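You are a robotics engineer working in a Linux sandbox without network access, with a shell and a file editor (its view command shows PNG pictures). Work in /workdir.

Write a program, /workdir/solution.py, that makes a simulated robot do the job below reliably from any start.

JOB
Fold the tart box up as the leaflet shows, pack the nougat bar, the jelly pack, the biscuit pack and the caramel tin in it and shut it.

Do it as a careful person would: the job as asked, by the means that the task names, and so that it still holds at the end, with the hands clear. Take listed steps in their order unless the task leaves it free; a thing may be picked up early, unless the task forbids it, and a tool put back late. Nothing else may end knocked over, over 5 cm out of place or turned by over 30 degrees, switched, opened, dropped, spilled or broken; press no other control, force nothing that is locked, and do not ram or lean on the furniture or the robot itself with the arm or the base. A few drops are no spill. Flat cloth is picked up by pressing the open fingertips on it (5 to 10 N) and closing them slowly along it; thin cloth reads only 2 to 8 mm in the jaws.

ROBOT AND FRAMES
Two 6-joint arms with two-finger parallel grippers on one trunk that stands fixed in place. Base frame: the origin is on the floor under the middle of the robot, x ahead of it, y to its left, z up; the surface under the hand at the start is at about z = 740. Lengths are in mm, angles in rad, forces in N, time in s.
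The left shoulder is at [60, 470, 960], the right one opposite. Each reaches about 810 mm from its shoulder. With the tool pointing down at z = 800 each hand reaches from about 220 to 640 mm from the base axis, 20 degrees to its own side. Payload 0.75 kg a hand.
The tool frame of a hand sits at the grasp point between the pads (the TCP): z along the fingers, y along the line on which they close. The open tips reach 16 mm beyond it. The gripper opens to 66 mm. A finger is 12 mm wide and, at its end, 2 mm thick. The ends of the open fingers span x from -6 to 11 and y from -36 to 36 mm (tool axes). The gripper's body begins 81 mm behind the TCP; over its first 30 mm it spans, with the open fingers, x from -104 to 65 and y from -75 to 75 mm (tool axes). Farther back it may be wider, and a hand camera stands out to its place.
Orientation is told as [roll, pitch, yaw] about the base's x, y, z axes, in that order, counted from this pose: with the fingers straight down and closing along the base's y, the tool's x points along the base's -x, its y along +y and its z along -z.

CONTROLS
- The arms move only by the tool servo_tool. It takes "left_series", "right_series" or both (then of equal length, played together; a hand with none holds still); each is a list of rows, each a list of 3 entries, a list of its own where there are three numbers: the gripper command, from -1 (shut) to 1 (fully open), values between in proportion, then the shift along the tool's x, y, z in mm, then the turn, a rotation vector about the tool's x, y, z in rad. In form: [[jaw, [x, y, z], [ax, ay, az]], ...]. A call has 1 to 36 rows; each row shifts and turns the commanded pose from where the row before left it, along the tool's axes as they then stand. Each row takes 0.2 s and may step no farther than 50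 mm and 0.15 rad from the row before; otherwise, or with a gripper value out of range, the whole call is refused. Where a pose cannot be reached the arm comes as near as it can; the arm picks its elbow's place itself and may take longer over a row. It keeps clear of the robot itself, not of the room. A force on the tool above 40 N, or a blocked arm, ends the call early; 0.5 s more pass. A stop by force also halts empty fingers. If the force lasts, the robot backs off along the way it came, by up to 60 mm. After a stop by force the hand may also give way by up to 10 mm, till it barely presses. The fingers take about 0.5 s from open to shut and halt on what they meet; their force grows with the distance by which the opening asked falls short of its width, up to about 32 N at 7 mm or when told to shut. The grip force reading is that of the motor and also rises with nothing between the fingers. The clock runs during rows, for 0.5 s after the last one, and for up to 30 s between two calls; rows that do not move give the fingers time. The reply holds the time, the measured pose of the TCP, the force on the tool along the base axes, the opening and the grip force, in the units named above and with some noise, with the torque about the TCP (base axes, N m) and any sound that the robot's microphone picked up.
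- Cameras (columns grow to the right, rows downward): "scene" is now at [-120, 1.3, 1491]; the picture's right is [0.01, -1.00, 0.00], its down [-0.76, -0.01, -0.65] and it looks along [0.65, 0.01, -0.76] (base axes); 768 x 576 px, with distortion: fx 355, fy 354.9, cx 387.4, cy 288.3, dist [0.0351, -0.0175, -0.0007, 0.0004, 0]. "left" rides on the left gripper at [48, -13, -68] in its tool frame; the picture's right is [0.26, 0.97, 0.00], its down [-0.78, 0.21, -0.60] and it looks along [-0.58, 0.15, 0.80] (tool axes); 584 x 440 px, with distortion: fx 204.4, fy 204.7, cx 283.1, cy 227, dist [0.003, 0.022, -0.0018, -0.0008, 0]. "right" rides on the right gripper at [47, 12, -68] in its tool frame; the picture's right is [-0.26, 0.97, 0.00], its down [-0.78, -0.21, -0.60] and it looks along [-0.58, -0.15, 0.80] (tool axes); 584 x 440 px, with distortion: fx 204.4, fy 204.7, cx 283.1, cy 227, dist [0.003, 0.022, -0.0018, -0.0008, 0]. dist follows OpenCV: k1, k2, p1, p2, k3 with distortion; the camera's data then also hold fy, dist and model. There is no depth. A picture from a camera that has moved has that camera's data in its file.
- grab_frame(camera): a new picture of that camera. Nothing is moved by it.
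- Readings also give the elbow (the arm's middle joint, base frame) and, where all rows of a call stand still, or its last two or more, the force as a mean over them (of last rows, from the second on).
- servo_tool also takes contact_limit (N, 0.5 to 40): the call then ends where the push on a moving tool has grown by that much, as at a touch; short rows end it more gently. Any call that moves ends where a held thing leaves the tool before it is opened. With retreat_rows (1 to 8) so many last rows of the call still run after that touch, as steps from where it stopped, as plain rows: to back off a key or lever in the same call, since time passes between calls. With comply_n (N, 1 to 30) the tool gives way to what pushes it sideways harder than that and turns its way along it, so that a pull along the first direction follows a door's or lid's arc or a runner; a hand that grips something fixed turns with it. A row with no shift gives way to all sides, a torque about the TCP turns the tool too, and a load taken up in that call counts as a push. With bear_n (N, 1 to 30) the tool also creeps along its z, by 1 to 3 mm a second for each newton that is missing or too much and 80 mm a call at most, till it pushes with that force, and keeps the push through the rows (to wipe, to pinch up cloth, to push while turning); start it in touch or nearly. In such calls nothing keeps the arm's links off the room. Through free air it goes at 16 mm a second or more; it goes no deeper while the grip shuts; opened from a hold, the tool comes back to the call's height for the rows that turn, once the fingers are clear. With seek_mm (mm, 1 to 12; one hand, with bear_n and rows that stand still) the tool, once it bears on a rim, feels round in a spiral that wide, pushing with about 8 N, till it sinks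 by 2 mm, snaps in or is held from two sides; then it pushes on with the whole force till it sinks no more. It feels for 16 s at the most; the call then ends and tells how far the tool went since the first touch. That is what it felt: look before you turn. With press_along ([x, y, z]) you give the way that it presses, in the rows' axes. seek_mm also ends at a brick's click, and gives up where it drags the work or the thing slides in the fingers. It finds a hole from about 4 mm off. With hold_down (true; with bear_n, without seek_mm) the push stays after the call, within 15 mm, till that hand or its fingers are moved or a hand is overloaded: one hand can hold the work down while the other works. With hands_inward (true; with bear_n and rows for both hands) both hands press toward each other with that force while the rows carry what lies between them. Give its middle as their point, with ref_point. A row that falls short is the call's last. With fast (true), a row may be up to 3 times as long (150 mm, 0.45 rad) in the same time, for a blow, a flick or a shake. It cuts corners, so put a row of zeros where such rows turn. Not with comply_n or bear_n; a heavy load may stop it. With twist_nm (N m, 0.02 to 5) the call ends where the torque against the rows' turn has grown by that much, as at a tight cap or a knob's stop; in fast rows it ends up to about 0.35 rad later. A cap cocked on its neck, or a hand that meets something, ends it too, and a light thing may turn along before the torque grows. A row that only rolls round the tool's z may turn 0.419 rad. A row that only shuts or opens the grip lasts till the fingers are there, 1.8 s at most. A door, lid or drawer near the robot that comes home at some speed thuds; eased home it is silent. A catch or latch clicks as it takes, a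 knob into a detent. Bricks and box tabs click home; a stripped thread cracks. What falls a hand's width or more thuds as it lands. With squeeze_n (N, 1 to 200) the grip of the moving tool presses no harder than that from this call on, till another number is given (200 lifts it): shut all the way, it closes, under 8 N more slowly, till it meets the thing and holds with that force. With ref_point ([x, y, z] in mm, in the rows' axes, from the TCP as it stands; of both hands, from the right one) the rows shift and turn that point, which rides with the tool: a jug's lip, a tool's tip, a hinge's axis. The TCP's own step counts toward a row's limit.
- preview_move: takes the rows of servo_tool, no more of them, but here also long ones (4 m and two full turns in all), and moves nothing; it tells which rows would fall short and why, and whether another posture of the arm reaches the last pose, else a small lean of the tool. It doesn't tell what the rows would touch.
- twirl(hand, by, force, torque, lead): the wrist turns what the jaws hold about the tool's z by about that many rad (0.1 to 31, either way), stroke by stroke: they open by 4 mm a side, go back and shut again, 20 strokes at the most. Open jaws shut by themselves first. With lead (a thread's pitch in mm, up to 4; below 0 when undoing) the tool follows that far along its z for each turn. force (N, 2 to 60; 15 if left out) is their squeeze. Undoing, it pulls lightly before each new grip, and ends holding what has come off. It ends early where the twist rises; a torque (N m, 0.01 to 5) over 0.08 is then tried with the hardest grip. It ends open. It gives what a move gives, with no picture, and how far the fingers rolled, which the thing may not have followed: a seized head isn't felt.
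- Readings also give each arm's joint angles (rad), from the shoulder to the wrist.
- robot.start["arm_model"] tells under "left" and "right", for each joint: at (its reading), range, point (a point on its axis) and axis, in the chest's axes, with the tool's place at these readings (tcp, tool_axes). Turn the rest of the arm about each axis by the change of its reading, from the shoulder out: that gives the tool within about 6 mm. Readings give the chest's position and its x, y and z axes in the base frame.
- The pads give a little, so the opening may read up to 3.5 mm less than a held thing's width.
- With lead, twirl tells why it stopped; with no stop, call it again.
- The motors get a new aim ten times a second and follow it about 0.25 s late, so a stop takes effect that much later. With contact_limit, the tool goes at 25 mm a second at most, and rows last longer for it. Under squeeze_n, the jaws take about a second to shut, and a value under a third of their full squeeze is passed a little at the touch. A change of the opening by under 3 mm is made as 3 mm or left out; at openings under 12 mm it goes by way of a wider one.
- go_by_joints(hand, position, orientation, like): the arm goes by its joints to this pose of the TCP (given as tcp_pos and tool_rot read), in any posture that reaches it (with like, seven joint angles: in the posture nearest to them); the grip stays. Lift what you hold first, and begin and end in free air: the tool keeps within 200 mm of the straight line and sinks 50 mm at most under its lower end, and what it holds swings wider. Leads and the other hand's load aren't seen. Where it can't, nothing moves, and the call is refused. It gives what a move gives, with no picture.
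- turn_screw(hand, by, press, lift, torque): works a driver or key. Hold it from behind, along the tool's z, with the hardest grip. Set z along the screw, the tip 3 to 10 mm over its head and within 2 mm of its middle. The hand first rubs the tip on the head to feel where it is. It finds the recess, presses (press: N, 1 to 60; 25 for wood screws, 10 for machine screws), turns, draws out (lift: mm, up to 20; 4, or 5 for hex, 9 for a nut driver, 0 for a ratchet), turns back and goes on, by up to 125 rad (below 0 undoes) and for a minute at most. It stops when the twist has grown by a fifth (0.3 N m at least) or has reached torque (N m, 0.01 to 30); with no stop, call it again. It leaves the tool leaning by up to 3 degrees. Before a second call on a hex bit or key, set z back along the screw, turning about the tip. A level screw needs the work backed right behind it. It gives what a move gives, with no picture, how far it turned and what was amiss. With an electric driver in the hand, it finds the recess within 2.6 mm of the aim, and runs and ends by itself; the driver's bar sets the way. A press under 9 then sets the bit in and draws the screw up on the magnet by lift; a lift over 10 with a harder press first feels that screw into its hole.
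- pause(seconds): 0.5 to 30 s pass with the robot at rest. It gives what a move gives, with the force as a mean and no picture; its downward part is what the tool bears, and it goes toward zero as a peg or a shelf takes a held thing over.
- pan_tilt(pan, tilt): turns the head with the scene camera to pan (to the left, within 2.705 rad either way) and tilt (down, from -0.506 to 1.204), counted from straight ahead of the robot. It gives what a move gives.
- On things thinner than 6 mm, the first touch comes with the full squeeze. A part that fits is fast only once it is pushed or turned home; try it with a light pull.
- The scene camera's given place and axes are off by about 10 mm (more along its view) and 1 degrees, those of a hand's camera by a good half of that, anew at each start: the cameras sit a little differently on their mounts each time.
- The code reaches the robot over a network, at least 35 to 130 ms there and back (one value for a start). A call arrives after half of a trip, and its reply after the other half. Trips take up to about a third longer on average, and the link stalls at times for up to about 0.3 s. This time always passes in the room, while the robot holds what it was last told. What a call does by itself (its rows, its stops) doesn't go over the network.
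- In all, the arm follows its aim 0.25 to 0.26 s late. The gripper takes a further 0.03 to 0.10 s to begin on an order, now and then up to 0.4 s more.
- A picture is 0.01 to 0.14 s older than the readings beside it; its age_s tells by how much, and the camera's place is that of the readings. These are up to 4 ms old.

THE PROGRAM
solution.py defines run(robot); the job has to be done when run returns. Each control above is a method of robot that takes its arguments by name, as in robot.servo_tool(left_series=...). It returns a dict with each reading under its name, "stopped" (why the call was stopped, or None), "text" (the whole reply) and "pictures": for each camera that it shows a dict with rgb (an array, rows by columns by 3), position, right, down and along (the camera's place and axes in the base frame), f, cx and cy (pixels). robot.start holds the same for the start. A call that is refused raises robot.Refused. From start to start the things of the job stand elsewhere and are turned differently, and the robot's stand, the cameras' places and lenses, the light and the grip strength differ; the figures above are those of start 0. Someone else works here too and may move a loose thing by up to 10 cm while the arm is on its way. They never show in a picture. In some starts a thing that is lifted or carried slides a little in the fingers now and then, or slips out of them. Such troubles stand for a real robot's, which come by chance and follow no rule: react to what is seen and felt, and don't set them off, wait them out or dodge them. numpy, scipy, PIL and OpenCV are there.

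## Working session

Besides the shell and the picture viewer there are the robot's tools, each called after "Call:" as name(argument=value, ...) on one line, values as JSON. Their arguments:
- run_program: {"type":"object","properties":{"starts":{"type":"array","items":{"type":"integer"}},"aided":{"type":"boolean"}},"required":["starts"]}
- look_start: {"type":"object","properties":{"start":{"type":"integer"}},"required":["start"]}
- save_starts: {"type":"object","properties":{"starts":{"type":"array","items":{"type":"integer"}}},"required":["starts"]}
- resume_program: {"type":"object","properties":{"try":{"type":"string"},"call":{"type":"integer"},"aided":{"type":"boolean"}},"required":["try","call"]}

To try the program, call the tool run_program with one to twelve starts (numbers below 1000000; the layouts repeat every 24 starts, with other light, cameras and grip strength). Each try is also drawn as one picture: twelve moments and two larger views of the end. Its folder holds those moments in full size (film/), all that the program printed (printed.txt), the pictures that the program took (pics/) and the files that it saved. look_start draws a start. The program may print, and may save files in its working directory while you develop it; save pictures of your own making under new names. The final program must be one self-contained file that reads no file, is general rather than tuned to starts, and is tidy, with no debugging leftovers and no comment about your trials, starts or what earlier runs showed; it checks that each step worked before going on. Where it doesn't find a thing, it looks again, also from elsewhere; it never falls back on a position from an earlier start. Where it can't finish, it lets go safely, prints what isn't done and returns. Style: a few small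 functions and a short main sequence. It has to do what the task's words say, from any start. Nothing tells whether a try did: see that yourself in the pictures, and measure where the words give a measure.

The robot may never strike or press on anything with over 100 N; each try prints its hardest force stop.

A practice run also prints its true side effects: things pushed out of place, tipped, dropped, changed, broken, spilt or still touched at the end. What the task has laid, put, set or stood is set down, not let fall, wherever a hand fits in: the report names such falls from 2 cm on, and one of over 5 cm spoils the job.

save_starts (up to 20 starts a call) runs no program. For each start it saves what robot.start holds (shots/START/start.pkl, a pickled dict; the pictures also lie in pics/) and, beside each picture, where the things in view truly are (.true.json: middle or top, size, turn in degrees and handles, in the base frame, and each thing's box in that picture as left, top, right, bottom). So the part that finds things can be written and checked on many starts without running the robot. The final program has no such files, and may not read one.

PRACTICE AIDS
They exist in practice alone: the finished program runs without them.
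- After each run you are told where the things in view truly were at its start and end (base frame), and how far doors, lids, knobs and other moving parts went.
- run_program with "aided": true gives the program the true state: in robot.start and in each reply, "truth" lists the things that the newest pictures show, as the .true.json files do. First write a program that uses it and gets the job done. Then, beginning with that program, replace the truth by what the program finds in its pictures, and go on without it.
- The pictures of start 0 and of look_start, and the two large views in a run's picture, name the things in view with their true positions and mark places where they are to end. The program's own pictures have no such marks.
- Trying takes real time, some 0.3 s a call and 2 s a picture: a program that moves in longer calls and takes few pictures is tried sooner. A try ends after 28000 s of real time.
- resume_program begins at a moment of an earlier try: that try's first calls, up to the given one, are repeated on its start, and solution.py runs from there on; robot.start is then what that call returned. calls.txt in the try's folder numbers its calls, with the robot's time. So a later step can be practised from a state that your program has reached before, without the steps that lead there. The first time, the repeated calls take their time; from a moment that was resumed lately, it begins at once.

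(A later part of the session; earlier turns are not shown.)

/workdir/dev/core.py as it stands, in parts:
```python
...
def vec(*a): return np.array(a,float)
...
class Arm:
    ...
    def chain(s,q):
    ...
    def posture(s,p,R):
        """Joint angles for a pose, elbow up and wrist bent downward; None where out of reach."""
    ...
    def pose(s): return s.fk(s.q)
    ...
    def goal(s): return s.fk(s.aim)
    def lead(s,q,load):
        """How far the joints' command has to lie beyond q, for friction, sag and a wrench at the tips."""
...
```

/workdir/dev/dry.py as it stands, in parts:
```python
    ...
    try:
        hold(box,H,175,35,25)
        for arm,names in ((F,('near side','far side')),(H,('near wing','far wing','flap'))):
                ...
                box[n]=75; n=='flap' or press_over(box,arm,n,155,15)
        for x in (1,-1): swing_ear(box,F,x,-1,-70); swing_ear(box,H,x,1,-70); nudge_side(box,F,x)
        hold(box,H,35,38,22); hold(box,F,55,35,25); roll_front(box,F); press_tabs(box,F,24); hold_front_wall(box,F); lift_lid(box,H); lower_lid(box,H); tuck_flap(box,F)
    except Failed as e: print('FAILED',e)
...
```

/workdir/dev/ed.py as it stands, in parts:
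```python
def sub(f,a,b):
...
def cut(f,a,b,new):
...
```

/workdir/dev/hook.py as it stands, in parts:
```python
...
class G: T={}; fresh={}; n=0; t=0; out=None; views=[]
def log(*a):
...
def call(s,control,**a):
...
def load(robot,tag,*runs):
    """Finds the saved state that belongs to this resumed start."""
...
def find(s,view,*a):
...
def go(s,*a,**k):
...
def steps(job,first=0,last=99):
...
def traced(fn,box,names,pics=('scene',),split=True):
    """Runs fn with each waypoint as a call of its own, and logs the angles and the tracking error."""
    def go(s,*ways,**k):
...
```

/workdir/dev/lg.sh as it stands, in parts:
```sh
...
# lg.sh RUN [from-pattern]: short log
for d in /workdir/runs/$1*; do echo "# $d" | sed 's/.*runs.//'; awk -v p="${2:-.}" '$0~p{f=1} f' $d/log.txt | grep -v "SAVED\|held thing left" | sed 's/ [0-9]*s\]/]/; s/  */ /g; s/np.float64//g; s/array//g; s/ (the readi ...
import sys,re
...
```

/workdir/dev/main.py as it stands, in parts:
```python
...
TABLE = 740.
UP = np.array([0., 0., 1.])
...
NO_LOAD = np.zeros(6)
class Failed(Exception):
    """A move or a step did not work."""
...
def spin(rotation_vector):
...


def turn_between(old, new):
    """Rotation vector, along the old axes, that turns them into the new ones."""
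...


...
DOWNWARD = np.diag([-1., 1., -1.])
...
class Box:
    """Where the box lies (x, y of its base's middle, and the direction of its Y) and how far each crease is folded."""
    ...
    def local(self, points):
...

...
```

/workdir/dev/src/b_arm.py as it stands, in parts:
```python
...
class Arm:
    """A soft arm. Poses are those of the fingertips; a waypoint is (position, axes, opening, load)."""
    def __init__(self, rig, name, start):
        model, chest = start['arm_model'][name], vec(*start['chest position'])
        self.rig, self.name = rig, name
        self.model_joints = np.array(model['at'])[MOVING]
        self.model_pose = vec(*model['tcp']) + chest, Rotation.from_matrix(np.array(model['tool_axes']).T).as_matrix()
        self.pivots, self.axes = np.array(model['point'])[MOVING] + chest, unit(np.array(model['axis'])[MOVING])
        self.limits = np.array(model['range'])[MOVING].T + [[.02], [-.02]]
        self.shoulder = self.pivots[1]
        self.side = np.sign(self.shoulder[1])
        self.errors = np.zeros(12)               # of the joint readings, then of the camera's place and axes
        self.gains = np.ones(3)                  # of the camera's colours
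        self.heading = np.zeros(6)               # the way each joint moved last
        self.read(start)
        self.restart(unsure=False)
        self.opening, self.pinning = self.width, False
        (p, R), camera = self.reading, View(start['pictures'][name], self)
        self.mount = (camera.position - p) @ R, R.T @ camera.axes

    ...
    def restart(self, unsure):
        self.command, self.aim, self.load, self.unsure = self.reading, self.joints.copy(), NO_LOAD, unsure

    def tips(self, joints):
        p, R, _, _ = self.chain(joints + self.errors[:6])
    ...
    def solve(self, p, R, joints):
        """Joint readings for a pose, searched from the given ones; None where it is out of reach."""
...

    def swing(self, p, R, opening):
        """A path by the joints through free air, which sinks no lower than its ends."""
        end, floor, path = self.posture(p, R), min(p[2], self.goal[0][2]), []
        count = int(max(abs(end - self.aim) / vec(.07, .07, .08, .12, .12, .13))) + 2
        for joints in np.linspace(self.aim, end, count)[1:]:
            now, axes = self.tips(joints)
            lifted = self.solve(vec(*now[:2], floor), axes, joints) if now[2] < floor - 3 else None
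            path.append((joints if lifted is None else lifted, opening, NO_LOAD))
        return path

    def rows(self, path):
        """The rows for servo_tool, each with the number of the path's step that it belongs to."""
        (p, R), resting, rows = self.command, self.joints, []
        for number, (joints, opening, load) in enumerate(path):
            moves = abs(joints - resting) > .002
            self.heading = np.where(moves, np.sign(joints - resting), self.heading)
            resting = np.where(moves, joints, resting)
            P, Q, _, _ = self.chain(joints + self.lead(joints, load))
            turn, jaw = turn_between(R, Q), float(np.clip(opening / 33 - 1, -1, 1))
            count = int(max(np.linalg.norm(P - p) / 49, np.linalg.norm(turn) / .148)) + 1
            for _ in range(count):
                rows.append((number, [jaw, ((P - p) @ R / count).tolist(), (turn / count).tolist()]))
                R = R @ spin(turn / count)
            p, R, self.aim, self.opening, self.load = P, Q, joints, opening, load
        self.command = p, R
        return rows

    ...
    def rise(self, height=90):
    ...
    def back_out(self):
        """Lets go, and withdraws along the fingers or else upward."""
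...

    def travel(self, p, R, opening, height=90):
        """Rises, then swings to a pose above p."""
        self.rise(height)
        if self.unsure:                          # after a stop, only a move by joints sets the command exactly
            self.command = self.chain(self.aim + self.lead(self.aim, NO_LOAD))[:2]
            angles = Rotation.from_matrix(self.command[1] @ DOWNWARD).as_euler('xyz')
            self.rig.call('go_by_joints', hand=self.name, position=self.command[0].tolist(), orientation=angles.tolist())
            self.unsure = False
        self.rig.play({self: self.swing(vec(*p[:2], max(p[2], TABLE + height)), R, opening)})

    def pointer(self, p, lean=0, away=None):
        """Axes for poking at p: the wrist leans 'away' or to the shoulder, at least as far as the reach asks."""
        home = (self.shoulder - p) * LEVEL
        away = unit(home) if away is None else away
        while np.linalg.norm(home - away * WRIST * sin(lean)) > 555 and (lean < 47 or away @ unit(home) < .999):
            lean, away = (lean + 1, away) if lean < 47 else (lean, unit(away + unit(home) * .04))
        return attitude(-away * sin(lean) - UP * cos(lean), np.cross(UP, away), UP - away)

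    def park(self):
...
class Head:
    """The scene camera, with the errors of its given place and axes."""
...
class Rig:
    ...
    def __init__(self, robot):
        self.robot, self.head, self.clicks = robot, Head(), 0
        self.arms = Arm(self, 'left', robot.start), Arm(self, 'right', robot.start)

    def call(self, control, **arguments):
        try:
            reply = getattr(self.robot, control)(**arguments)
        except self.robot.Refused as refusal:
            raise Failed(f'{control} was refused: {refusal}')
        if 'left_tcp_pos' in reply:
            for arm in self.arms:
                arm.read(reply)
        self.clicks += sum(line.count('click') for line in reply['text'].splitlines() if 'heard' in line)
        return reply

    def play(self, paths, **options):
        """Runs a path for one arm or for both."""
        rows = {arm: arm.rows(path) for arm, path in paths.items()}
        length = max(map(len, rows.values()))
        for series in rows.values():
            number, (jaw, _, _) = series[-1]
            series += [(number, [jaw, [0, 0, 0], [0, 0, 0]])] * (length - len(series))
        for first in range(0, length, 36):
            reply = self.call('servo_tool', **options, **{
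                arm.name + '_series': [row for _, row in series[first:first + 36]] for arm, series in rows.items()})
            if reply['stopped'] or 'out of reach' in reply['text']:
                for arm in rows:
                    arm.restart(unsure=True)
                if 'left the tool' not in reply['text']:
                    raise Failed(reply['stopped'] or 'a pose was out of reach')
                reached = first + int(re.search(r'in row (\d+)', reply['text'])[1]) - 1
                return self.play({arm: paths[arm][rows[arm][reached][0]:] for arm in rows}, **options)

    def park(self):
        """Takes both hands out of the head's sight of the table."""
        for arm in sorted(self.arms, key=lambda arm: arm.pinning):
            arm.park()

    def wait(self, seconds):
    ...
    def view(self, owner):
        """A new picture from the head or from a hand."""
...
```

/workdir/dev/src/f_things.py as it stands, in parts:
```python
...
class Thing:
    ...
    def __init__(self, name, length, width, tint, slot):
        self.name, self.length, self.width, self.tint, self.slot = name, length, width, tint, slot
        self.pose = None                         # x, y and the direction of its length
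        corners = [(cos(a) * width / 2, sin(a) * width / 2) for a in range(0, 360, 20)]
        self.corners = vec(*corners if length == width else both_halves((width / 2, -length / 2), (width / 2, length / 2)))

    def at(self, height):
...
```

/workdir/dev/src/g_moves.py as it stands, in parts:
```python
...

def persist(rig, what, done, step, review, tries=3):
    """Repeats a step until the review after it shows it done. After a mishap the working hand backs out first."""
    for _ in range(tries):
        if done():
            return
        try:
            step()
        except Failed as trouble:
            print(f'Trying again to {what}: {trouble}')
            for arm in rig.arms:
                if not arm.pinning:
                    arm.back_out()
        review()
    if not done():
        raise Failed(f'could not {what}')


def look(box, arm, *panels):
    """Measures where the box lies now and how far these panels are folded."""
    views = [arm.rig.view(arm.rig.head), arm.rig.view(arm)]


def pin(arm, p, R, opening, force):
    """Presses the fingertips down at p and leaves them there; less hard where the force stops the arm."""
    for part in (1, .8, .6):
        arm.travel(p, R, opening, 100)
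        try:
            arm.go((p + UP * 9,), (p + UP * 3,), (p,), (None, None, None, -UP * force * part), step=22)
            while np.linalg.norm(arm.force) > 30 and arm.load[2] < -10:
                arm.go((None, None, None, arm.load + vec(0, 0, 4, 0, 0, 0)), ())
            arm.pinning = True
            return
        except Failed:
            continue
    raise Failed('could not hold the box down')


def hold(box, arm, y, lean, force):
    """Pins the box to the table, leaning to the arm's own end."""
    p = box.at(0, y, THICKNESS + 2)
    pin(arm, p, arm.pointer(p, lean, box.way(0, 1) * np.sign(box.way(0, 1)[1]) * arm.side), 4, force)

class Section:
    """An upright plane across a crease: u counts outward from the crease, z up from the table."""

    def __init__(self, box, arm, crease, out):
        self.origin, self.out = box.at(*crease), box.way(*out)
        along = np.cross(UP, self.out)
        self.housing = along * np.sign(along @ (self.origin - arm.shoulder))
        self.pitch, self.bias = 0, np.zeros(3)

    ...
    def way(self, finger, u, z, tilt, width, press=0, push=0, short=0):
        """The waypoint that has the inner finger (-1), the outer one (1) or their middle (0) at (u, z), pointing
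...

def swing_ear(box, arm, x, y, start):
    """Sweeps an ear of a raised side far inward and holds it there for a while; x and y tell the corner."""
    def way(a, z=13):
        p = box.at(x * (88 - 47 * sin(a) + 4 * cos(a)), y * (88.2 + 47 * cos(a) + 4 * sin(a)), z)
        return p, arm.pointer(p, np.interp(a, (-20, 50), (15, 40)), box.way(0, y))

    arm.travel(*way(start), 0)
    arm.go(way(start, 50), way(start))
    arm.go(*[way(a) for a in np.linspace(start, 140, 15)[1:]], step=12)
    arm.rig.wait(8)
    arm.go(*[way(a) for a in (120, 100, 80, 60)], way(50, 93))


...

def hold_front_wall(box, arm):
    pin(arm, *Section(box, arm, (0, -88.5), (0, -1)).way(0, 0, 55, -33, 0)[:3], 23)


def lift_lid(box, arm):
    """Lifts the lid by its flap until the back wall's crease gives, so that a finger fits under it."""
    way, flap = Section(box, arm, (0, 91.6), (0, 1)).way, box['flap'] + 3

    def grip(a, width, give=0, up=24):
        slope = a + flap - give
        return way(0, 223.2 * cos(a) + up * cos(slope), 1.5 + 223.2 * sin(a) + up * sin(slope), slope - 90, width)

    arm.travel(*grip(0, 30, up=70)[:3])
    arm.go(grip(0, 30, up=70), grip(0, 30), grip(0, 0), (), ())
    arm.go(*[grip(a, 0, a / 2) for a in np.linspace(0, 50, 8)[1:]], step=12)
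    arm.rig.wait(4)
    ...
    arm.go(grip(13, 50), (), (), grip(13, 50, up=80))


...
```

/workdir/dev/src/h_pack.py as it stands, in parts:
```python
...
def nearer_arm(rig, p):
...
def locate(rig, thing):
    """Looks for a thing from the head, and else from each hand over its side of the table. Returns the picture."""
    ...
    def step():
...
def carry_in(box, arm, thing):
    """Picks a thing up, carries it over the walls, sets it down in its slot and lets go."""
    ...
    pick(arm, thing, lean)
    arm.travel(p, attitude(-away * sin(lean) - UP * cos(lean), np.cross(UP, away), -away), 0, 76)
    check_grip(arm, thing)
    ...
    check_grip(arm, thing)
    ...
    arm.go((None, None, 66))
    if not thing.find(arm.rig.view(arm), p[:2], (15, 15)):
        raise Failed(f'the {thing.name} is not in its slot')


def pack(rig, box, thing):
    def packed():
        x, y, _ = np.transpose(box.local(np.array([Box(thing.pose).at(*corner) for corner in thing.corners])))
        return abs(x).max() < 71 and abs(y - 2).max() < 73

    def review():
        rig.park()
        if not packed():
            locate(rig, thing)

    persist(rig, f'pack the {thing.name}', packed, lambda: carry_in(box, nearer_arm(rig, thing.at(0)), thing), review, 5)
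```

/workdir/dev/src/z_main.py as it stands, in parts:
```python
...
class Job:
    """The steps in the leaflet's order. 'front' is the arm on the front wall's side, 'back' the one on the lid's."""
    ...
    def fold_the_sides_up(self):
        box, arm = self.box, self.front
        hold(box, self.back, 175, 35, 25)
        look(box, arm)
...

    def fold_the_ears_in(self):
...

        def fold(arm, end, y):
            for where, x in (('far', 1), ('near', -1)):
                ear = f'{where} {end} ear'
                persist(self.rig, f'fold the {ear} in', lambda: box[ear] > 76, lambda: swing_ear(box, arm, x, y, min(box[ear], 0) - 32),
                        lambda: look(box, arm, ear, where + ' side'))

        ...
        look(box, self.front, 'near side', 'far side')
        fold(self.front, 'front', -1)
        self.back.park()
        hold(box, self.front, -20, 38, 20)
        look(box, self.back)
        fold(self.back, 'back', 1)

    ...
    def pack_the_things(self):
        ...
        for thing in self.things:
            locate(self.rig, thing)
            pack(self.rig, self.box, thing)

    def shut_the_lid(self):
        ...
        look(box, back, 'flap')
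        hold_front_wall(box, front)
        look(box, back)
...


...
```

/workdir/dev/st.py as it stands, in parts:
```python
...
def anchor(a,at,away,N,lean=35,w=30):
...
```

```bash
cd /workdir; sed -n 1,3p runs/092_start0/calls.txt | cut -c1-100;  sed -n 503,520p runs/092_start0/calls.txt | cut -c1-60 | tr '\n' ';'; grep -n "go_by_joints" -B6 -A6 dev/core.py | cut -c1-200 | head -40
cat > solution.py <<'E'
import sys; sys.path.insert(0,'/workdir/dev')
from hook import *
def run(robot):
    rig,job=load(robot,'after6','090'); a=job.back
    def e(tag): log(tag,a.pose[0]-a.goal[0],np.degrees(a.goal[1]@turn_between(a.goal[1],a.pose[1])),'cmd-read',a.command[0]-a.reading[0],np.degrees(a.reading[1]@turn_between(a.reading[1],a.command[1])))
    def tour():
        for p in (vec(400,300,900),vec(420,-20,900),vec(300,500,920)): a.travel(p,a.pointer(p,20),66); e('  at')
    def reset():
        a.command=a.chain(a.aim+a.lead(a.aim,NO_LOAD))[:2]; ang=Rotation.from_matrix(a.command[1]@DOWNWARD).as_euler('xyz')
        rig.call('go_by_joints',hand=a.name,position=a.command[0].tolist(),orientation=ang.tolist()); a.unsure=False
    e('start'); reset(); e('reset'); tour(); reset(); e('reset'); tour()
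    p=vec(350,450,900); a.aim=a.posture(p,a.pointer(p,10)); reset(); e('far reset'); tour()
E
```

```text
1 3.0 s servo_tool
2 7.0 s servo_tool
3 8.0 s pan_tilt
503 857.9 s servo_tool;504 857.9 s grab_frame;505 858.0 s grab_frame;506 858.1 s grab_frame;507 858.9 s go_by_joints;508 861.8 s servo_tool;509 864.2 s servo_tool;510 865.2 s servo_tool;511 866.1 s servo_tool;512 866.2 s grab_frame;513 866.2 s grab_frame;514 866.3 s grab_frame;515 867.1 s go_by_joints;516 869.7 s servo_tool;517 872.0 s servo_tool;518 872.1 s grab_frame;519 876.9 s servo_tool;520 876.9 s grab_frame;94-                rows.append((k,[float(np.clip(opening/33-1,-1,1)),(R.T@(P-p)/n).tolist(),(r/n).tolist()])); R=R@spin(r/n)
95-            p,R=P,Q; s.aim,s.opening,s.load=q,opening,load
96-        s.command=p,R; return rows
97-    def resync(s):
98-        """After a stop the commanded pose is known only roughly; a move by joints sets it anew."""
99-        p,R,_,_=s.chain(s.aim+s.lead(s.aim,s.load))
100:        s.rig.take(s.rig.robot.go_by_joints(hand=s.name,position=p.tolist(),orientation=Rot.from_matrix(R@np.diag([-1.,1,-1])).as_euler('xyz').tolist()))
101-        s.command=p,R; s.unsure=False
102-    def go(s,*ways,step=30,angle=6,**options): return s.rig.play({s:s.line(ways,step,angle)},**options)
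103-    def fly(s,p,R,opening=None):
104-        if getattr(s,'unsure',0): s.resync()
105-        return s.rig.play({s:s.swing(p,R,opening)})
106-class Rig:
```

Call:
resume_program(try="090_start0", call=503)

```text
start 0: the program ran to its end; ended at 893 s after 12 calls; force stops 0; side effects: gift biscuits was dropped, not set down; biscuit pack was let fall 11 cm into its place; picture: runs/093_start0/film.png
truly, at the start (base frame, mm): tart box middle [458.0, 90.0, 741.0], turned 4.0 degrees; nougat bar middle [407.0, 524.0, 749.0], turned -177.0 degrees; tart box inside top [458.0, 92.0, 743.0], turned 4.0 degrees; jelly pack middle [594.0, 523.0, 749.0], turned -63.0 degrees; biscuit pack middle [632.0, -351.0, 749.0], turned 68.0 degrees; caramel tin middle [473.0, -312.0, 749.0], turned 2.0 degrees; tart box left back ear middle [339.0, 199.0, 741.0], turned to 0.0 degrees (shut 90.0, open 0.0); tart box left lid wing middle [341.0, 315.0, 741.0], turned to 0.0 degrees (shut 90.0, open 0.0); tart box back wall middle [450.0, 207.0, 741.0], turned to -0.0 degrees (shut 90.0, open 0.0); tart box lid middle [443.0, 319.0, 741.0], turned to 0.0 degrees (shut 90.0, open 0.0); tart box left front ear middle [354.0, -35.0, 741.0], turned to -0.0 degrees (shut 90.0, open 0.0); tart box inner wall middle [470.0, -84.0, 741.0], turned to 0.0 degrees (shut 90.0, open 0.0); tart box wall top middle [468.0, -56.0, 741.0], turned to -0.0 degrees (shut 90.0, open 0.0); tart box front wall middle [466.0, -27.0, 741.0], turned to -0.0 degrees (shut 90.0, open 0.0); tart box left side middle [346.0, 82.0, 741.0], turned to 0.0 degrees (shut 90.0, open 0.0); tart box lid flap middle [435.0, 426.0, 741.0], turned to 0.0 degrees (shut 90.0, open 0.0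)
truly, at the end (base frame, mm): tart box middle [427.0, -79.0, 741.0], turned 7.0 degrees; nougat bar middle [443.0, -44.0, 752.0], turned 97.0 degrees; tart box inside top [426.0, -77.0, 743.0], turned 7.0 degrees; jelly pack middle [385.0, -38.0, 752.0], turned -85.0 degrees; biscuit pack middle [374.0, -123.0, 752.0], turned 96.0 degrees; caramel tin middle [467.0, -119.0, 752.0], turned 77.0 degrees; tart box lid flap middle [389.0, 241.0, 762.0], turned to 73.5 degrees (shut 90.0, open 0.0); tart box left lid wing middle [319.0, 143.0, 761.0], turned to 93.4 degrees (shut 90.0, open 0.0); tart box lid middle [400.0, 149.0, 741.0], turned to -0.0 degrees (shut 90.0, open 0.0); tart box wall top middle [437.0, -166.0, 792.0], turned to 92.4 degrees (shut 90.0, open 0.0); tart box right lid wing middle [477.0, 162.0, 761.0], turned to 102.0 degrees (shut 90.0, open 0.0); tart box front wall middle [437.0, -170.0, 767.0], turned to 89.5 degrees (shut 90.0, open 0.0); tart box inner wall middle [436.0, -163.0, 767.0], turned to 86.8 degrees (shut 90.0, open 0.0)
truly, parts that move: tart box left back ear turns from 90 (shut) to 0 (open) degrees: 0 at the start, 0 to 81 on the way, 81 at the end; tart box left lid wing turns from 90 (shut) to 0 (open) degrees: 0 at the start, 0 to 93.4 on the way, 93.4 at the end; tart box back wall turns from 90 (shut) to 0 (open) degrees: -0 at the start, -0 to -0 on the way, 0 at the end; tart box lid turns from 90 (shut) to 0 (open) degrees: 0 at the start, 0 to 0 on the way, -0 at the end; tart box left front ear turns from 90 (shut) to 0 (open) degrees: -0 at the start, -0 to -0 on the way, -0 at the end; tart box inner wall turns from 90 (shut) to 0 (open) degrees: 0 at the start, 0 to 86.8 on the way, 86.8 at the end; tart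 box wall top turns from 90 (shut) to 0 (open) degrees: -0 at the start, -0 to 92.4 on the way, 92.4 at the end; tart box front wall turns from 90 (shut) to 0 (open) degrees: -0 at the start, -0 to 89.5 on the way, 89.5 at the end
```

```bash
cd /workdir; sh dev/lg.sh 093
```

```text
093_start0
[503] state differs
[503] start [0. 0. 0.] [0. 0. 0.] cmd-read [0. 0. 0.] [0. 0. 0.]
[504] reset [-3.4 0.2 -2.5] [-0.1 0.5 0.1] cmd-read [-0.4 0.5 1.7] [ 0.4 -0.4 0.2]
[505] at [ -2.8 2.7 -10.8] [0.6 1.3 0.4] cmd-read [ 4.5 -4.6 6.7] [-0.4 -1.3 -0.5]
[506] at [ -2.9 4.5 -12.4] [1.1 0.8 0.1] cmd-read [ 0.9 -5.6 8.1] [-0.9 -0.6 -0.3]
[507] at [-1.4 -1. -6. ] [-0. 1. -0.1] cmd-read [-0.3 1.1 4.4] [ 0. -1.2 0.2]
[508] reset [-2.5 -0.3 -6.7] [-0. 1. 0.1] cmd-read [1. 0.4 5.1] [ 0. -1.2 -0. ]
[509] at [-3.3 2.6 -8.8] [ 0.6 1.1 -0. ] cmd-read [ 4.9 -5.3 4.7] [-0.6 -0.9 -0.2]
[510] at [ -2.3 3. -15.6] [1.1 0.9 0.3] cmd-read [ 0.3 -4. 11.2] [-1. -0.6 -0.1]
[511] at [-3.1 -2.2 -5. ] [-0.2 0.8 -0.4] cmd-read [1.5 2.4 3.3] [ 0.1 -1. 0.5]
[512] far reset [-6.1 2.1 -2.8] [ 0. -0.3 0.1] cmd-read [ 4.9 -1.7 3.8] [-0.1 -0.2 -0. ]
[513] at [-3.4 3.1 -7.1] [0.4 1.4 0.4] cmd-read [ 4.7 -5.7 3.1] [-0.5 -1.2 -0.3]
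[514] at [ -3.8 4.5 -14.9] [1.3 0.6 0.2] cmd-read [ 2.9 -5. 10.6] [-0.9 -0.6 -0.1]
[515] at [-0.5 -4.1 -7.7] [ 0. 1.1 -0.4] cmd-read [-1.2 4.4 6.1] [-0. -1.2 0.5]
```

```bash
cd /workdir/dev; python3 - <<'E'
from ed import *
cut('b_arm.py','    def swing(','    def rows','''    def swing(self, p, R, opening):
        """A path by the joints through free air, whose height changes evenly."""
        end, path = self.posture(p, R), []
        count = int(max(abs(end - self.aim) / vec(.07, .07, .08, .12, .12, .13))) + 2
        for joints, height in zip(np.linspace(self.aim, end, count)[1:], np.linspace(self.goal[0][2], p[2], count)[1:]):
            now, axes = self.tips(joints)
            level = self.solve(vec(*now[:2], height), axes, joints)
            path.append((joints if level is None or abs(level - joints).max() > .4 else level, opening, NO_LOAD))
        return path

''')
cut('b_arm.py','    def travel(','    def pointer','''    def find_command(self):
        """After a stop the commanded pose is only roughly known; rocking every joint to and fro shows it."""
        rocked = np.clip(self.aim + .05 * np.sign(self.chain(self.aim)[2][2] + 1e-6), *self.limits)
        for weight, joints in ((1, rocked), (.5, self.aim)):
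            self.rig.play({self: [(joints, self.opening, NO_LOAD)] * 3})
            (p, R), (P, Q) = self.command, self.chain(self.joints + self.lead(self.joints, NO_LOAD))[:2]
            self.command = p + (P - p) * weight, R @ spin(turn_between(R, Q) * weight)
        self.unsure = False

    def travel(self, p, R, opening, height=90):
        """Rises, then swings to a pose above p."""
        self.rise(height)
        if self.unsure:
            self.find_command()
        self.rig.play({self: self.swing(vec(*p[:2], max(p[2], TABLE + height)), R, opening)})

''')
sub('b_arm.py',"""        self.command, self.aim, self.load, self.unsure = self.reading, self.joints.copy(), NO_LOAD, unsure
""","""        self.command, self.aim, self.load, self.unsure = self.reading, self.joints.copy(), NO_LOAD, unsure
        self.pinning = False
""")
sub('b_arm.py','self.opening, self.pinning = self.width, False','self.opening = self.width')
sub('b_arm.py','''                for arm in rows:
                    arm.restart(unsure=True)
''','''                for arm in self.arms:
                    if arm in rows or f'({arm.name} hand)' in reply['text']:
                        arm.restart(unsure=True)
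''')
sub('b_arm.py',"""        self.robot, self.head, self.clicks = robot, Head(), 0
""","""        self.robot, self.head, self.clicks = robot, Head(), 0
        self.anchor = None                       # the hand that is to hold the box down, with its place and force
""")
sub('b_arm.py','''        for arm in sorted(self.arms, key=lambda arm: arm.pinning):''','''        self.anchor = None
        for arm in sorted(self.arms, key=lambda arm: arm.pinning):''')
cut('g_moves.py','def persist(','class Section','''def persist(rig, what, done, step, review, tries=3):
    """Repeats a step until the review after it shows it done. After a mishap the working hand backs out first."""
    for _ in range(tries):
        if done():
            return
        try:
            if rig.anchor and not rig.anchor[1].pinning:
                hold(*rig.anchor)
            step()
        except Failed as trouble:
            print(f'Trying again to {what}: {trouble}')
            for arm in rig.arms:
                if not arm.pinning:
                    arm.back_out()
        review()
    if not done():
        raise Failed(f'could not {what}')


def look(box, arm, *panels):
    """Measures where the box lies now and how far these panels are folded."""
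    views = [arm.rig.view(arm.rig.head), arm.rig.view(arm)]


def hold(box, arm, spot, lean, force):
    """Pins the box to the table with the fingertips, leaning to the arm's own end, while the other hand keeps clear."""
    arm.rig.anchor, p = (box, arm, spot, lean, force), box.at(*spot)
    R = arm.pointer(p, lean, box.way(0, 1) * np.sign(box.way(0, 1)[1]) * arm.side)
    for other in arm.rig.arms:
        if other is not arm:
            other.park()
    for part in (1, .8, .6):
        arm.travel(p, R, 4, 100)
        try:
            arm.go((p + UP * 9,), (p + UP * 3,), (p,), (None, None, None, -UP * force * part), step=22)
            while np.linalg.norm(arm.force) > 31 and arm.load[2] < -10:
                arm.go((None, None, None, arm.load[:3] + UP * 4), ())
            arm.pinning = True
            return
        except Failed:
            continue
    raise Failed('could not hold the box down')


''')
cut('g_moves.py','def hold_front_wall(','def lift_lid','')
sub('g_moves.py','def swing_ear(box, arm, x, y, start):','def swing_ear(box, arm, x, y, start, end):')
sub('g_moves.py','np.linspace(start, 140, 15)[1:]','np.linspace(start, end, 16)[1:]')
sub('g_moves.py','for a in (120, 100, 80, 60)]','for a in (135, 120, 100, 80, 60)]')
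sub('z_main.py','hold(box, self.back, 175, 35, 25)','hold(box, self.back, (0, 175, 5), 35, 25)')
sub('z_main.py','''        arm.park()
        hold(box, self.back, 26, 40, 25)''','''        hold(box, self.back, (0, 26, 5), 40, 25)''')
sub('z_main.py','''        self.back.park()
        hold(box, self.front, -20, 38, 20)''','''        hold(box, self.front, (0, -20, 5), 38, 22)''')
sub('z_main.py','''        arm.park()
        hold(box, self.back, 35, 38, 22)''','''        hold(box, self.back, (0, 35, 5), 38, 22)''')
sub('z_main.py','''        arm.park()
        hold(box, self.front, 65, 35, 25)''','''        hold(box, self.front, (0, 65, 5), 35, 25)''')
sub('z_main.py','hold_front_wall(box, front)','hold(box, front, (0, -88.5, 56), 33, 23)')
sub('z_main.py','def fold(arm, end, y):','def fold(arm, end, y, least, farthest):')
sub('z_main.py',"""lambda: box[ear] > 76, lambda: swing_ear(box, arm, x, y, min(box[ear], 0) - 32),
                        lambda""","""lambda: box[ear] > least,
                        lambda: swing_ear(box, arm, x, y, box[ear] - 32, farthest + 8 * (box[ear] > 60)),
                        lambda""")
sub('z_main.py',"fold(self.front, 'front', -1)","fold(self.front, 'front', -1, 80, 145)")
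sub('z_main.py',"fold(self.back, 'back', 1)","fold(self.back, 'back', 1, 86, 153)")
sub('h_pack.py','-away), 0, 76)','-away), 0, 72)')
cut('h_pack.py',"    if not thing.find(arm.rig.view(arm), p[:2], (15, 15)):",None,'''    if not thing.find(arm.rig.view(arm), p[:2], (15, 15)):
        raise Failed(f'the {thing.name} is not in its slot')
    x, y, _ = np.transpose(box.local(np.array([Box(thing.pose).at(*corner) for corner in thing.corners])))
    thing.packed = abs(x).max() < 72 and abs(y - 2).max() < 74


def pack(rig, box, thing):
    """Only a thing that was set down in its slot counts as packed, not one that fell there."""
    def review():
        rig.park()
        if not thing.packed:
            locate(rig, thing)

    locate(rig, thing)
    persist(rig, f'pack the {thing.name}', lambda: thing.packed,
            lambda: carry_in(box, nearer_arm(rig, thing.at(0)), thing), review, 5)


''')
sub('z_main.py','''            locate(self.rig, thing)
''','')
sub('f_things.py',"        self.pose = None    ","        self.packed = False\n        self.pose = None    ")
E
sh mk.sh; sed -i 's/hold(box,H,175,35,25)/hold(box,H,(0,175,5),35,25)/; s/hold(box,H,35,38,22); hold(box,F,55,35,25)/hold(box,H,(0,26,5),40,22); hold(box,F,(0,65,5),35,25)/; s/hold_front_wall(box,F)/hold(box,F,(0,-88.5,56),33,23)/; s/-1,-70)/-1,-70,150)/; s/,1,-70)/,1,-70,160)/; s/nudge_side(box,F,x)/nudge_side(box,F,x,66,92); F.unsure=True/' dry.py; python3 dry.py; python3 dry2.py | tail -1 | sed 's/np.float64//g' | cut -c1-70
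sed -i "s/^wrap('pin'.*/wrap('hold',after=lambda r,box,arm,*a:log('pin',arm.load[2],np.round(arm.force),np.round(arm.pose[0]-arm.goal[0])))/" hook.py; cat >> hook.py <<'E'
_fc=Arm.find_command
def fc(s):
    _fc(s); s.after=3
Arm.find_command=fc
_tr=Arm.travel
def trv(s,*a):
    _tr(s,*a)
    if getattr(s,'after',0): s.after-=1; log('  e',s.name,np.round(s.pose[0]-s.goal[0]))
Arm.travel=trv
def trace(name,names,**k):
    f=getattr(main,name); setattr(main,name,lambda box,arm: traced(lambda:f(box,arm),box,names,**{'split':False,**k}))
E
cd ..; cat > solution.py <<'E'
import sys; sys.path.insert(0,'/workdir/dev')
from hook import *
main.look=truth_look
for n in ('lift_lid','lower_lid','tuck_flap'): trace(n,['back wall','lid','flap','near wing','far wing'])
def run(robot): steps(Job(robot))
E
```

```text
(412, 85, -90)
(412, -85, 90)
(420, 75, -86)
(420, 95, -94) stroke:0.45/594/0.27 lower_lid:0.59/593/0.23
(404, 95, -86) lower_lid:0.71/592/0.20
(404, 75, -94) stroke:0.44/593/0.25
[447.79  68.61  93.26] {'<module>': [(0.9925170288381215), (580.485494
```

Call:
run_program(starts=[2,19], aided=true)

```text
start 2: the program ran to its end; ended at 535 s after 295 calls; force stops 1, the hardest at 42 N; side effects: tart box right side is still touched; picture: runs/094_start2/film.png
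truly, at the start (base frame, mm): tart box middle [452.0, 146.0, 741.0], turned 163.0 degrees; nougat bar middle [346.0, 442.0, 749.0], turned -114.0 degrees; tart box inside top [451.0, 144.0, 743.0], turned 163.0 degrees; jelly pack middle [517.0, 403.0, 749.0], turned 106.0 degrees; biscuit pack middle [440.0, -291.0, 749.0], turned -106.0 degrees; caramel tin middle [543.0, -436.0, 749.0], turned 107.0 degrees; tart box lid middle [386.0, -74.0, 741.0], turned to 0.0 degrees (shut 90.0, open 0.0); tart box right lid wing middle [287.0, -47.0, 741.0], turned to 0.0 degrees (shut 90.0, open 0.0); tart box lid flap middle [355.0, -176.0, 741.0], turned to 0.0 degrees (shut 90.0, open 0.0); tart box wall top middle [494.0, 286.0, 741.0], turned to -0.0 degrees (shut 90.0, open 0.0); tart box inner wall middle [502.0, 313.0, 741.0], turned to 0.0 degrees (shut 90.0, open 0.0); tart box front wall middle [485.0, 258.0, 741.0], turned to -0.0 degrees (shut 90.0, open 0.0); tart box right front ear middle [378.0, 291.0, 741.0], turned to -0.0 degrees (shut 90.0, open 0.0); tart box left lid wing middle [482.0, -106.0, 741.0], turned to 0.0 degrees (shut 90.0, open 0.0); tart box back wall middle [418.0, 34.0, 741.0], turned to -0.0 degrees (shut 90.0, open 0.0); tart box right back ear middle [311.0, 66.0, 741.0], turned to 0.0 degrees (shut 90.0, open 0.0)
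truly, at the end (base frame, mm): tart box middle [494.0, -19.0, 742.0], turned 160.0 degrees; nougat bar middle [380.0, 479.0, 749.0], turned -107.0 degrees; tart box inside top [494.0, -20.0, 743.0], turned 160.0 degrees; jelly pack middle [492.0, 442.0, 749.0], turned 111.0 degrees; biscuit pack middle [416.0, -404.0, 749.0], turned -110.0 degrees; caramel tin middle [487.0, -486.0, 749.0], turned 101.0 degrees; tart box right side middle [412.0, 11.0, 767.0], turned to 88.6 degrees (shut 90.0, open 0.0); tart box right front ear middle [462.0, 115.0, 767.0], turned to 23.0 degrees (shut 90.0, open 0.0); tart box front wall middle [534.0, 92.0, 742.0], turned to 0.0 degrees (shut 90.0, open 0.0); tart box wall top middle [544.0, 119.0, 742.0], turned to 0.3 degrees (shut 90.0, open 0.0); tart box left front ear middle [578.0, 46.0, 767.0], turned to 89.1 degrees (shut 90.0, open 0.0); tart box right back ear middle [358.0, -87.0, 767.0], turned to -38.9 degrees (shut 90.0, open 0.0); tart box left side middle [576.0, -48.0, 767.0], turned to 90.5 degrees (shut 90.0, open 0.0); tart box inner wall middle [553.0, 146.0, 742.0], turned to -0.1 degrees (shut 90.0, open 0.0); tart box back wall middle [455.0, -129.0, 741.0], turned to -0.0 degrees (shut 90.0, open 0.0); tart box left back ear middle [548.0, -159.0, 767.0], turned to -23.7 degrees (shut 90.0, open 0.0)
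truly, parts that move: tart box lid turns from 90 (shut) to 0 (open) degrees: 0 at the start, -0.1 to 3.1 on the way, 0 at the end; tart box right lid wing turns from 90 (shut) to 0 (open) degrees: 0 at the start, 0 to 0.1 on the way, 0.1 at the end; tart box lid flap turns from 90 (shut) to 0 (open) degrees: 0 at the start, 0 to 0 on the way, 0 at the end; tart box wall top turns from 90 (shut) to 0 (open) degrees: -0 at the start, -0 to 2 on the way, 0.3 at the end; tart box inner wall turns from 90 (shut) to 0 (open) degrees: 0 at the start, -0.1 to 0.2 on the way, -0.1 at the end; tart box front wall turns from 90 (shut) to 0 (open) degrees: -0 at the start, -13.7 to 0.6 on the way, 0 at the end; tart box right front ear turns from 90 (shut) to 0 (open) degrees: -0 at the start, -70.6 to 46.6 on the way, 23 at the end; tart box left lid wing turns from 90 (shut) to 0 (open) degrees: 0 at the start, 0 to 0.1 on the way, 0.1 at the end
FAILED 3 Failed('could not fold the near front ear in')

start 19: the program ran to its end; ended at 482 s after 252 calls; force stops 0; side effects: tart box is still touched; picture: runs/094_start19/film.png
truly, at the start (base frame, mm): tart box middle [470.0, 46.0, 741.0], turned -1.0 degrees; nougat bar middle [563.0, 490.0, 749.0], turned -50.0 degrees; tart box inside top [470.0, 48.0, 743.0], turned -1.0 degrees; jelly pack middle [452.0, 492.0, 749.0], turned 114.0 degrees; biscuit pack middle [479.0, -322.0, 749.0], turned -164.0 degrees; caramel tin middle [675.0, -399.0, 749.0], turned 127.0 degrees; tart box left back ear middle [359.0, 164.0, 741.0], turned to 0.0 degrees (shut 90.0, open 0.0); tart box left lid wing middle [370.0, 280.0, 741.0], turned to 0.0 degrees (shut 90.0, open 0.0); tart box back wall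 middle [471.0, 163.0, 741.0], turned to -0.0 degrees (shut 90.0, open 0.0); tart box lid middle [472.0, 275.0, 741.0], turned to 0.0 degrees (shut 90.0, open 0.0); tart box left side middle [358.0, 47.0, 741.0], turned to 0.0 degrees (shut 90.0, open 0.0); tart box left front ear middle [356.0, -70.0, 741.0], turned to -0.0 degrees (shut 90.0, open 0.0); tart box inner wall middle [468.0, -128.0, 741.0], turned to 0.0 degrees (shut 90.0, open 0.0); tart box wall top middle [468.0, -100.0, 741.0], turned to -0.0 degrees (shut 90.0, open 0.0); tart box lid flap middle [473.0, 383.0, 741.0], turned to 0.0 degrees (shut 90.0, open 0.0); tart box front wall middle [468.0, -71.0, 741.0], turned to -0.0 degrees (shut 90.0, open 0.0)
truly, at the end (base frame, mm): tart box middle [424.0, -75.0, 741.0], turned 3.0 degrees; nougat bar middle [383.0, 535.0, 749.0], turned -13.0 degrees; tart box inside top [424.0, -73.0, 743.0], turned 3.0 degrees; jelly pack middle [483.0, 491.0, 749.0], turned 153.0 degrees; biscuit pack middle [490.0, -370.0, 749.0], turned -171.0 degrees; caramel tin middle [489.0, -475.0, 749.0], turned 120.0 degrees; tart box back wall middle [419.0, 42.0, 742.0], turned to 0.0 degrees (shut 90.0, open 0.0); tart box left side middle [338.0, -79.0, 767.0], turned to 90.0 degrees (shut 90.0, open 0.0); tart box right side middle [519.0, -70.0, 766.0], turned to 71.1 degrees (shut 90.0, open 0.0); tart box right front ear middle [531.0, -187.0, 763.0], turned to -13.0 degrees (shut 90.0, open 0.0); tart box left back ear middle [321.0, 35.0, 767.0], turned to -24.7 degrees (shut 90.0, open 0.0); tart box right back ear middle [520.0, 46.0, 763.0], turned to -13.3 degrees (shut 90.0, open 0.0); tart box front wall middle [430.0, -192.0, 742.0], turned to 0.1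 degrees (shut 90.0, open 0.0); tart box left front ear middle [331.0, -194.0, 767.0], turned to -24.7 degrees (shut 90.0, open 0.0); tart box wall top middle [431.0, -221.0, 742.0], turned to 0.0 degrees (shut 90.0, open 0.0); tart box inner wall middle [433.0, -249.0, 742.0], turned to 0.1 degrees (shut 90.0, open 0.0)
truly, parts that move: tart box left back ear turns from 90 (shut) to 0 (open) degrees: 0 at the start, -48.1 to 0.1 on the way, -24.7 at the end; tart box left lid wing turns from 90 (shut) to 0 (open) degrees: 0 at the start, 0 to 0.1 on the way, 0.1 at the end; tart box back wall turns from 90 (shut) to 0 (open) degrees: -0 at the start, -0 to -0 on the way, 0 at the end; tart box lid turns from 90 (shut) to 0 (open) degrees: 0 at the start, 0 to 0.1 on the way, -0 at the end; tart box left side turns from 90 (shut) to 0 (open) degrees: 0 at the start, 0 to 151.7 on the way, 90 at the end; tart box left front ear turns from 90 (shut) to 0 (open) degrees: -0 at the start, -48.2 to -0 on the way, -24.7 at the end; tart box inner wall turns from 90 (shut) to 0 (open) degrees: 0 at the start, 0 to 0.1 on the way, 0.1 at the end; tart box wall top turns from 90 (shut) to 0 (open) degrees: -0 at the start, -0 to -0 on the way, 0 at the end
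FAILED 2 Failed('could not crease the far side')
```

```bash
cd /workdir; sh dev/lg.sh 094 "== fold_the_sides" 120 | grep -v "grip \|find \|stroke"
```

```text
094_start19
[132] == fold_the_sides_up
[134] pin -25.0 [ 0. -1. 29.] [ 2. -2. 1.]
[137] box 418,-82 1
[148] box 419,-82 1 ns=18
[157] box 421,-81 1 ns=34
[167] box 421,-81 1 ns=70
[178] box 418,-81 1 fs=6
[189] box 417,-81 0 fs=17
[198] box 415,-81 0 fs=34
[208] box 415,-80 0 fs=70
[213] pin -25.0 [ 4. -5. 27.] [ 2. -3. 2.]
[216] box 415,-80 0
[225] box 415,-80 0 ns=90 nfe=-25 nbe=-25
[234] box 417,-79 1 ffe=-12 fbe=-12
[243] box 421,-77 2
[252] box 424,-75 3
[252] FAILED Failed('could not crease the far side') ['fold_the_sides_up:1166', 'set_crease:830', 'persist:704']
094_start2
[142] == fold_the_sides_up
[144] pin -25.0 [ 1. -1. 28.] [-1. 1. 0.]
[147] box 422,83 177
[158] box 426,82 177 ns=16
[167] box 427,82 176 ns=25
[176] box 427,82 176 ns=44
[186] box 427,82 176 ns=72
[197] box 426,82 177 fs=13
[206] box 425,82 177 fs=26
[215] box 424,82 177 fs=36
[225] box 427,82 176 fs=72
[230] pin -25.0 [ 7. 7. 24.] [-1. -0. 1.]
[233] box 427,82 176
[242] box 427,82 176 ns=94 nfe=-39 nbe=-39
[251] box 426,82 176 fs=90 ffe=-26 fbe=-26
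[251] == fold_the_ears_in
[260] box 427,81 176 ns=83 fs=79 ffe=-23
[268] box 427,81 176 ffe=90
[271] !! ['stopped in row 14 (left hand): the force on the tool passed its limit at 42 N
[271] PRINT Trying again to fold the near front ear in: stopped in row 14 (left hand): the force on the tool passed its 
[277] box 451,95,782 163 t15 fw=-8 bw=8 lid~3 ns=86 nfe=22 fs=92 fbe=-14
[280] e left [ 1. -13. 14.]
[287] box 469,39 171 ns=94 fbe=-24
[288] e left [ -1. -13. 18.]
[295] box 494,-19 160 ns=89 fs=90
[295] FAILED Failed('could not fold the near front ear in') ['fold_the_ears_in:1181', 'fold:1174', 'persist:704']
```

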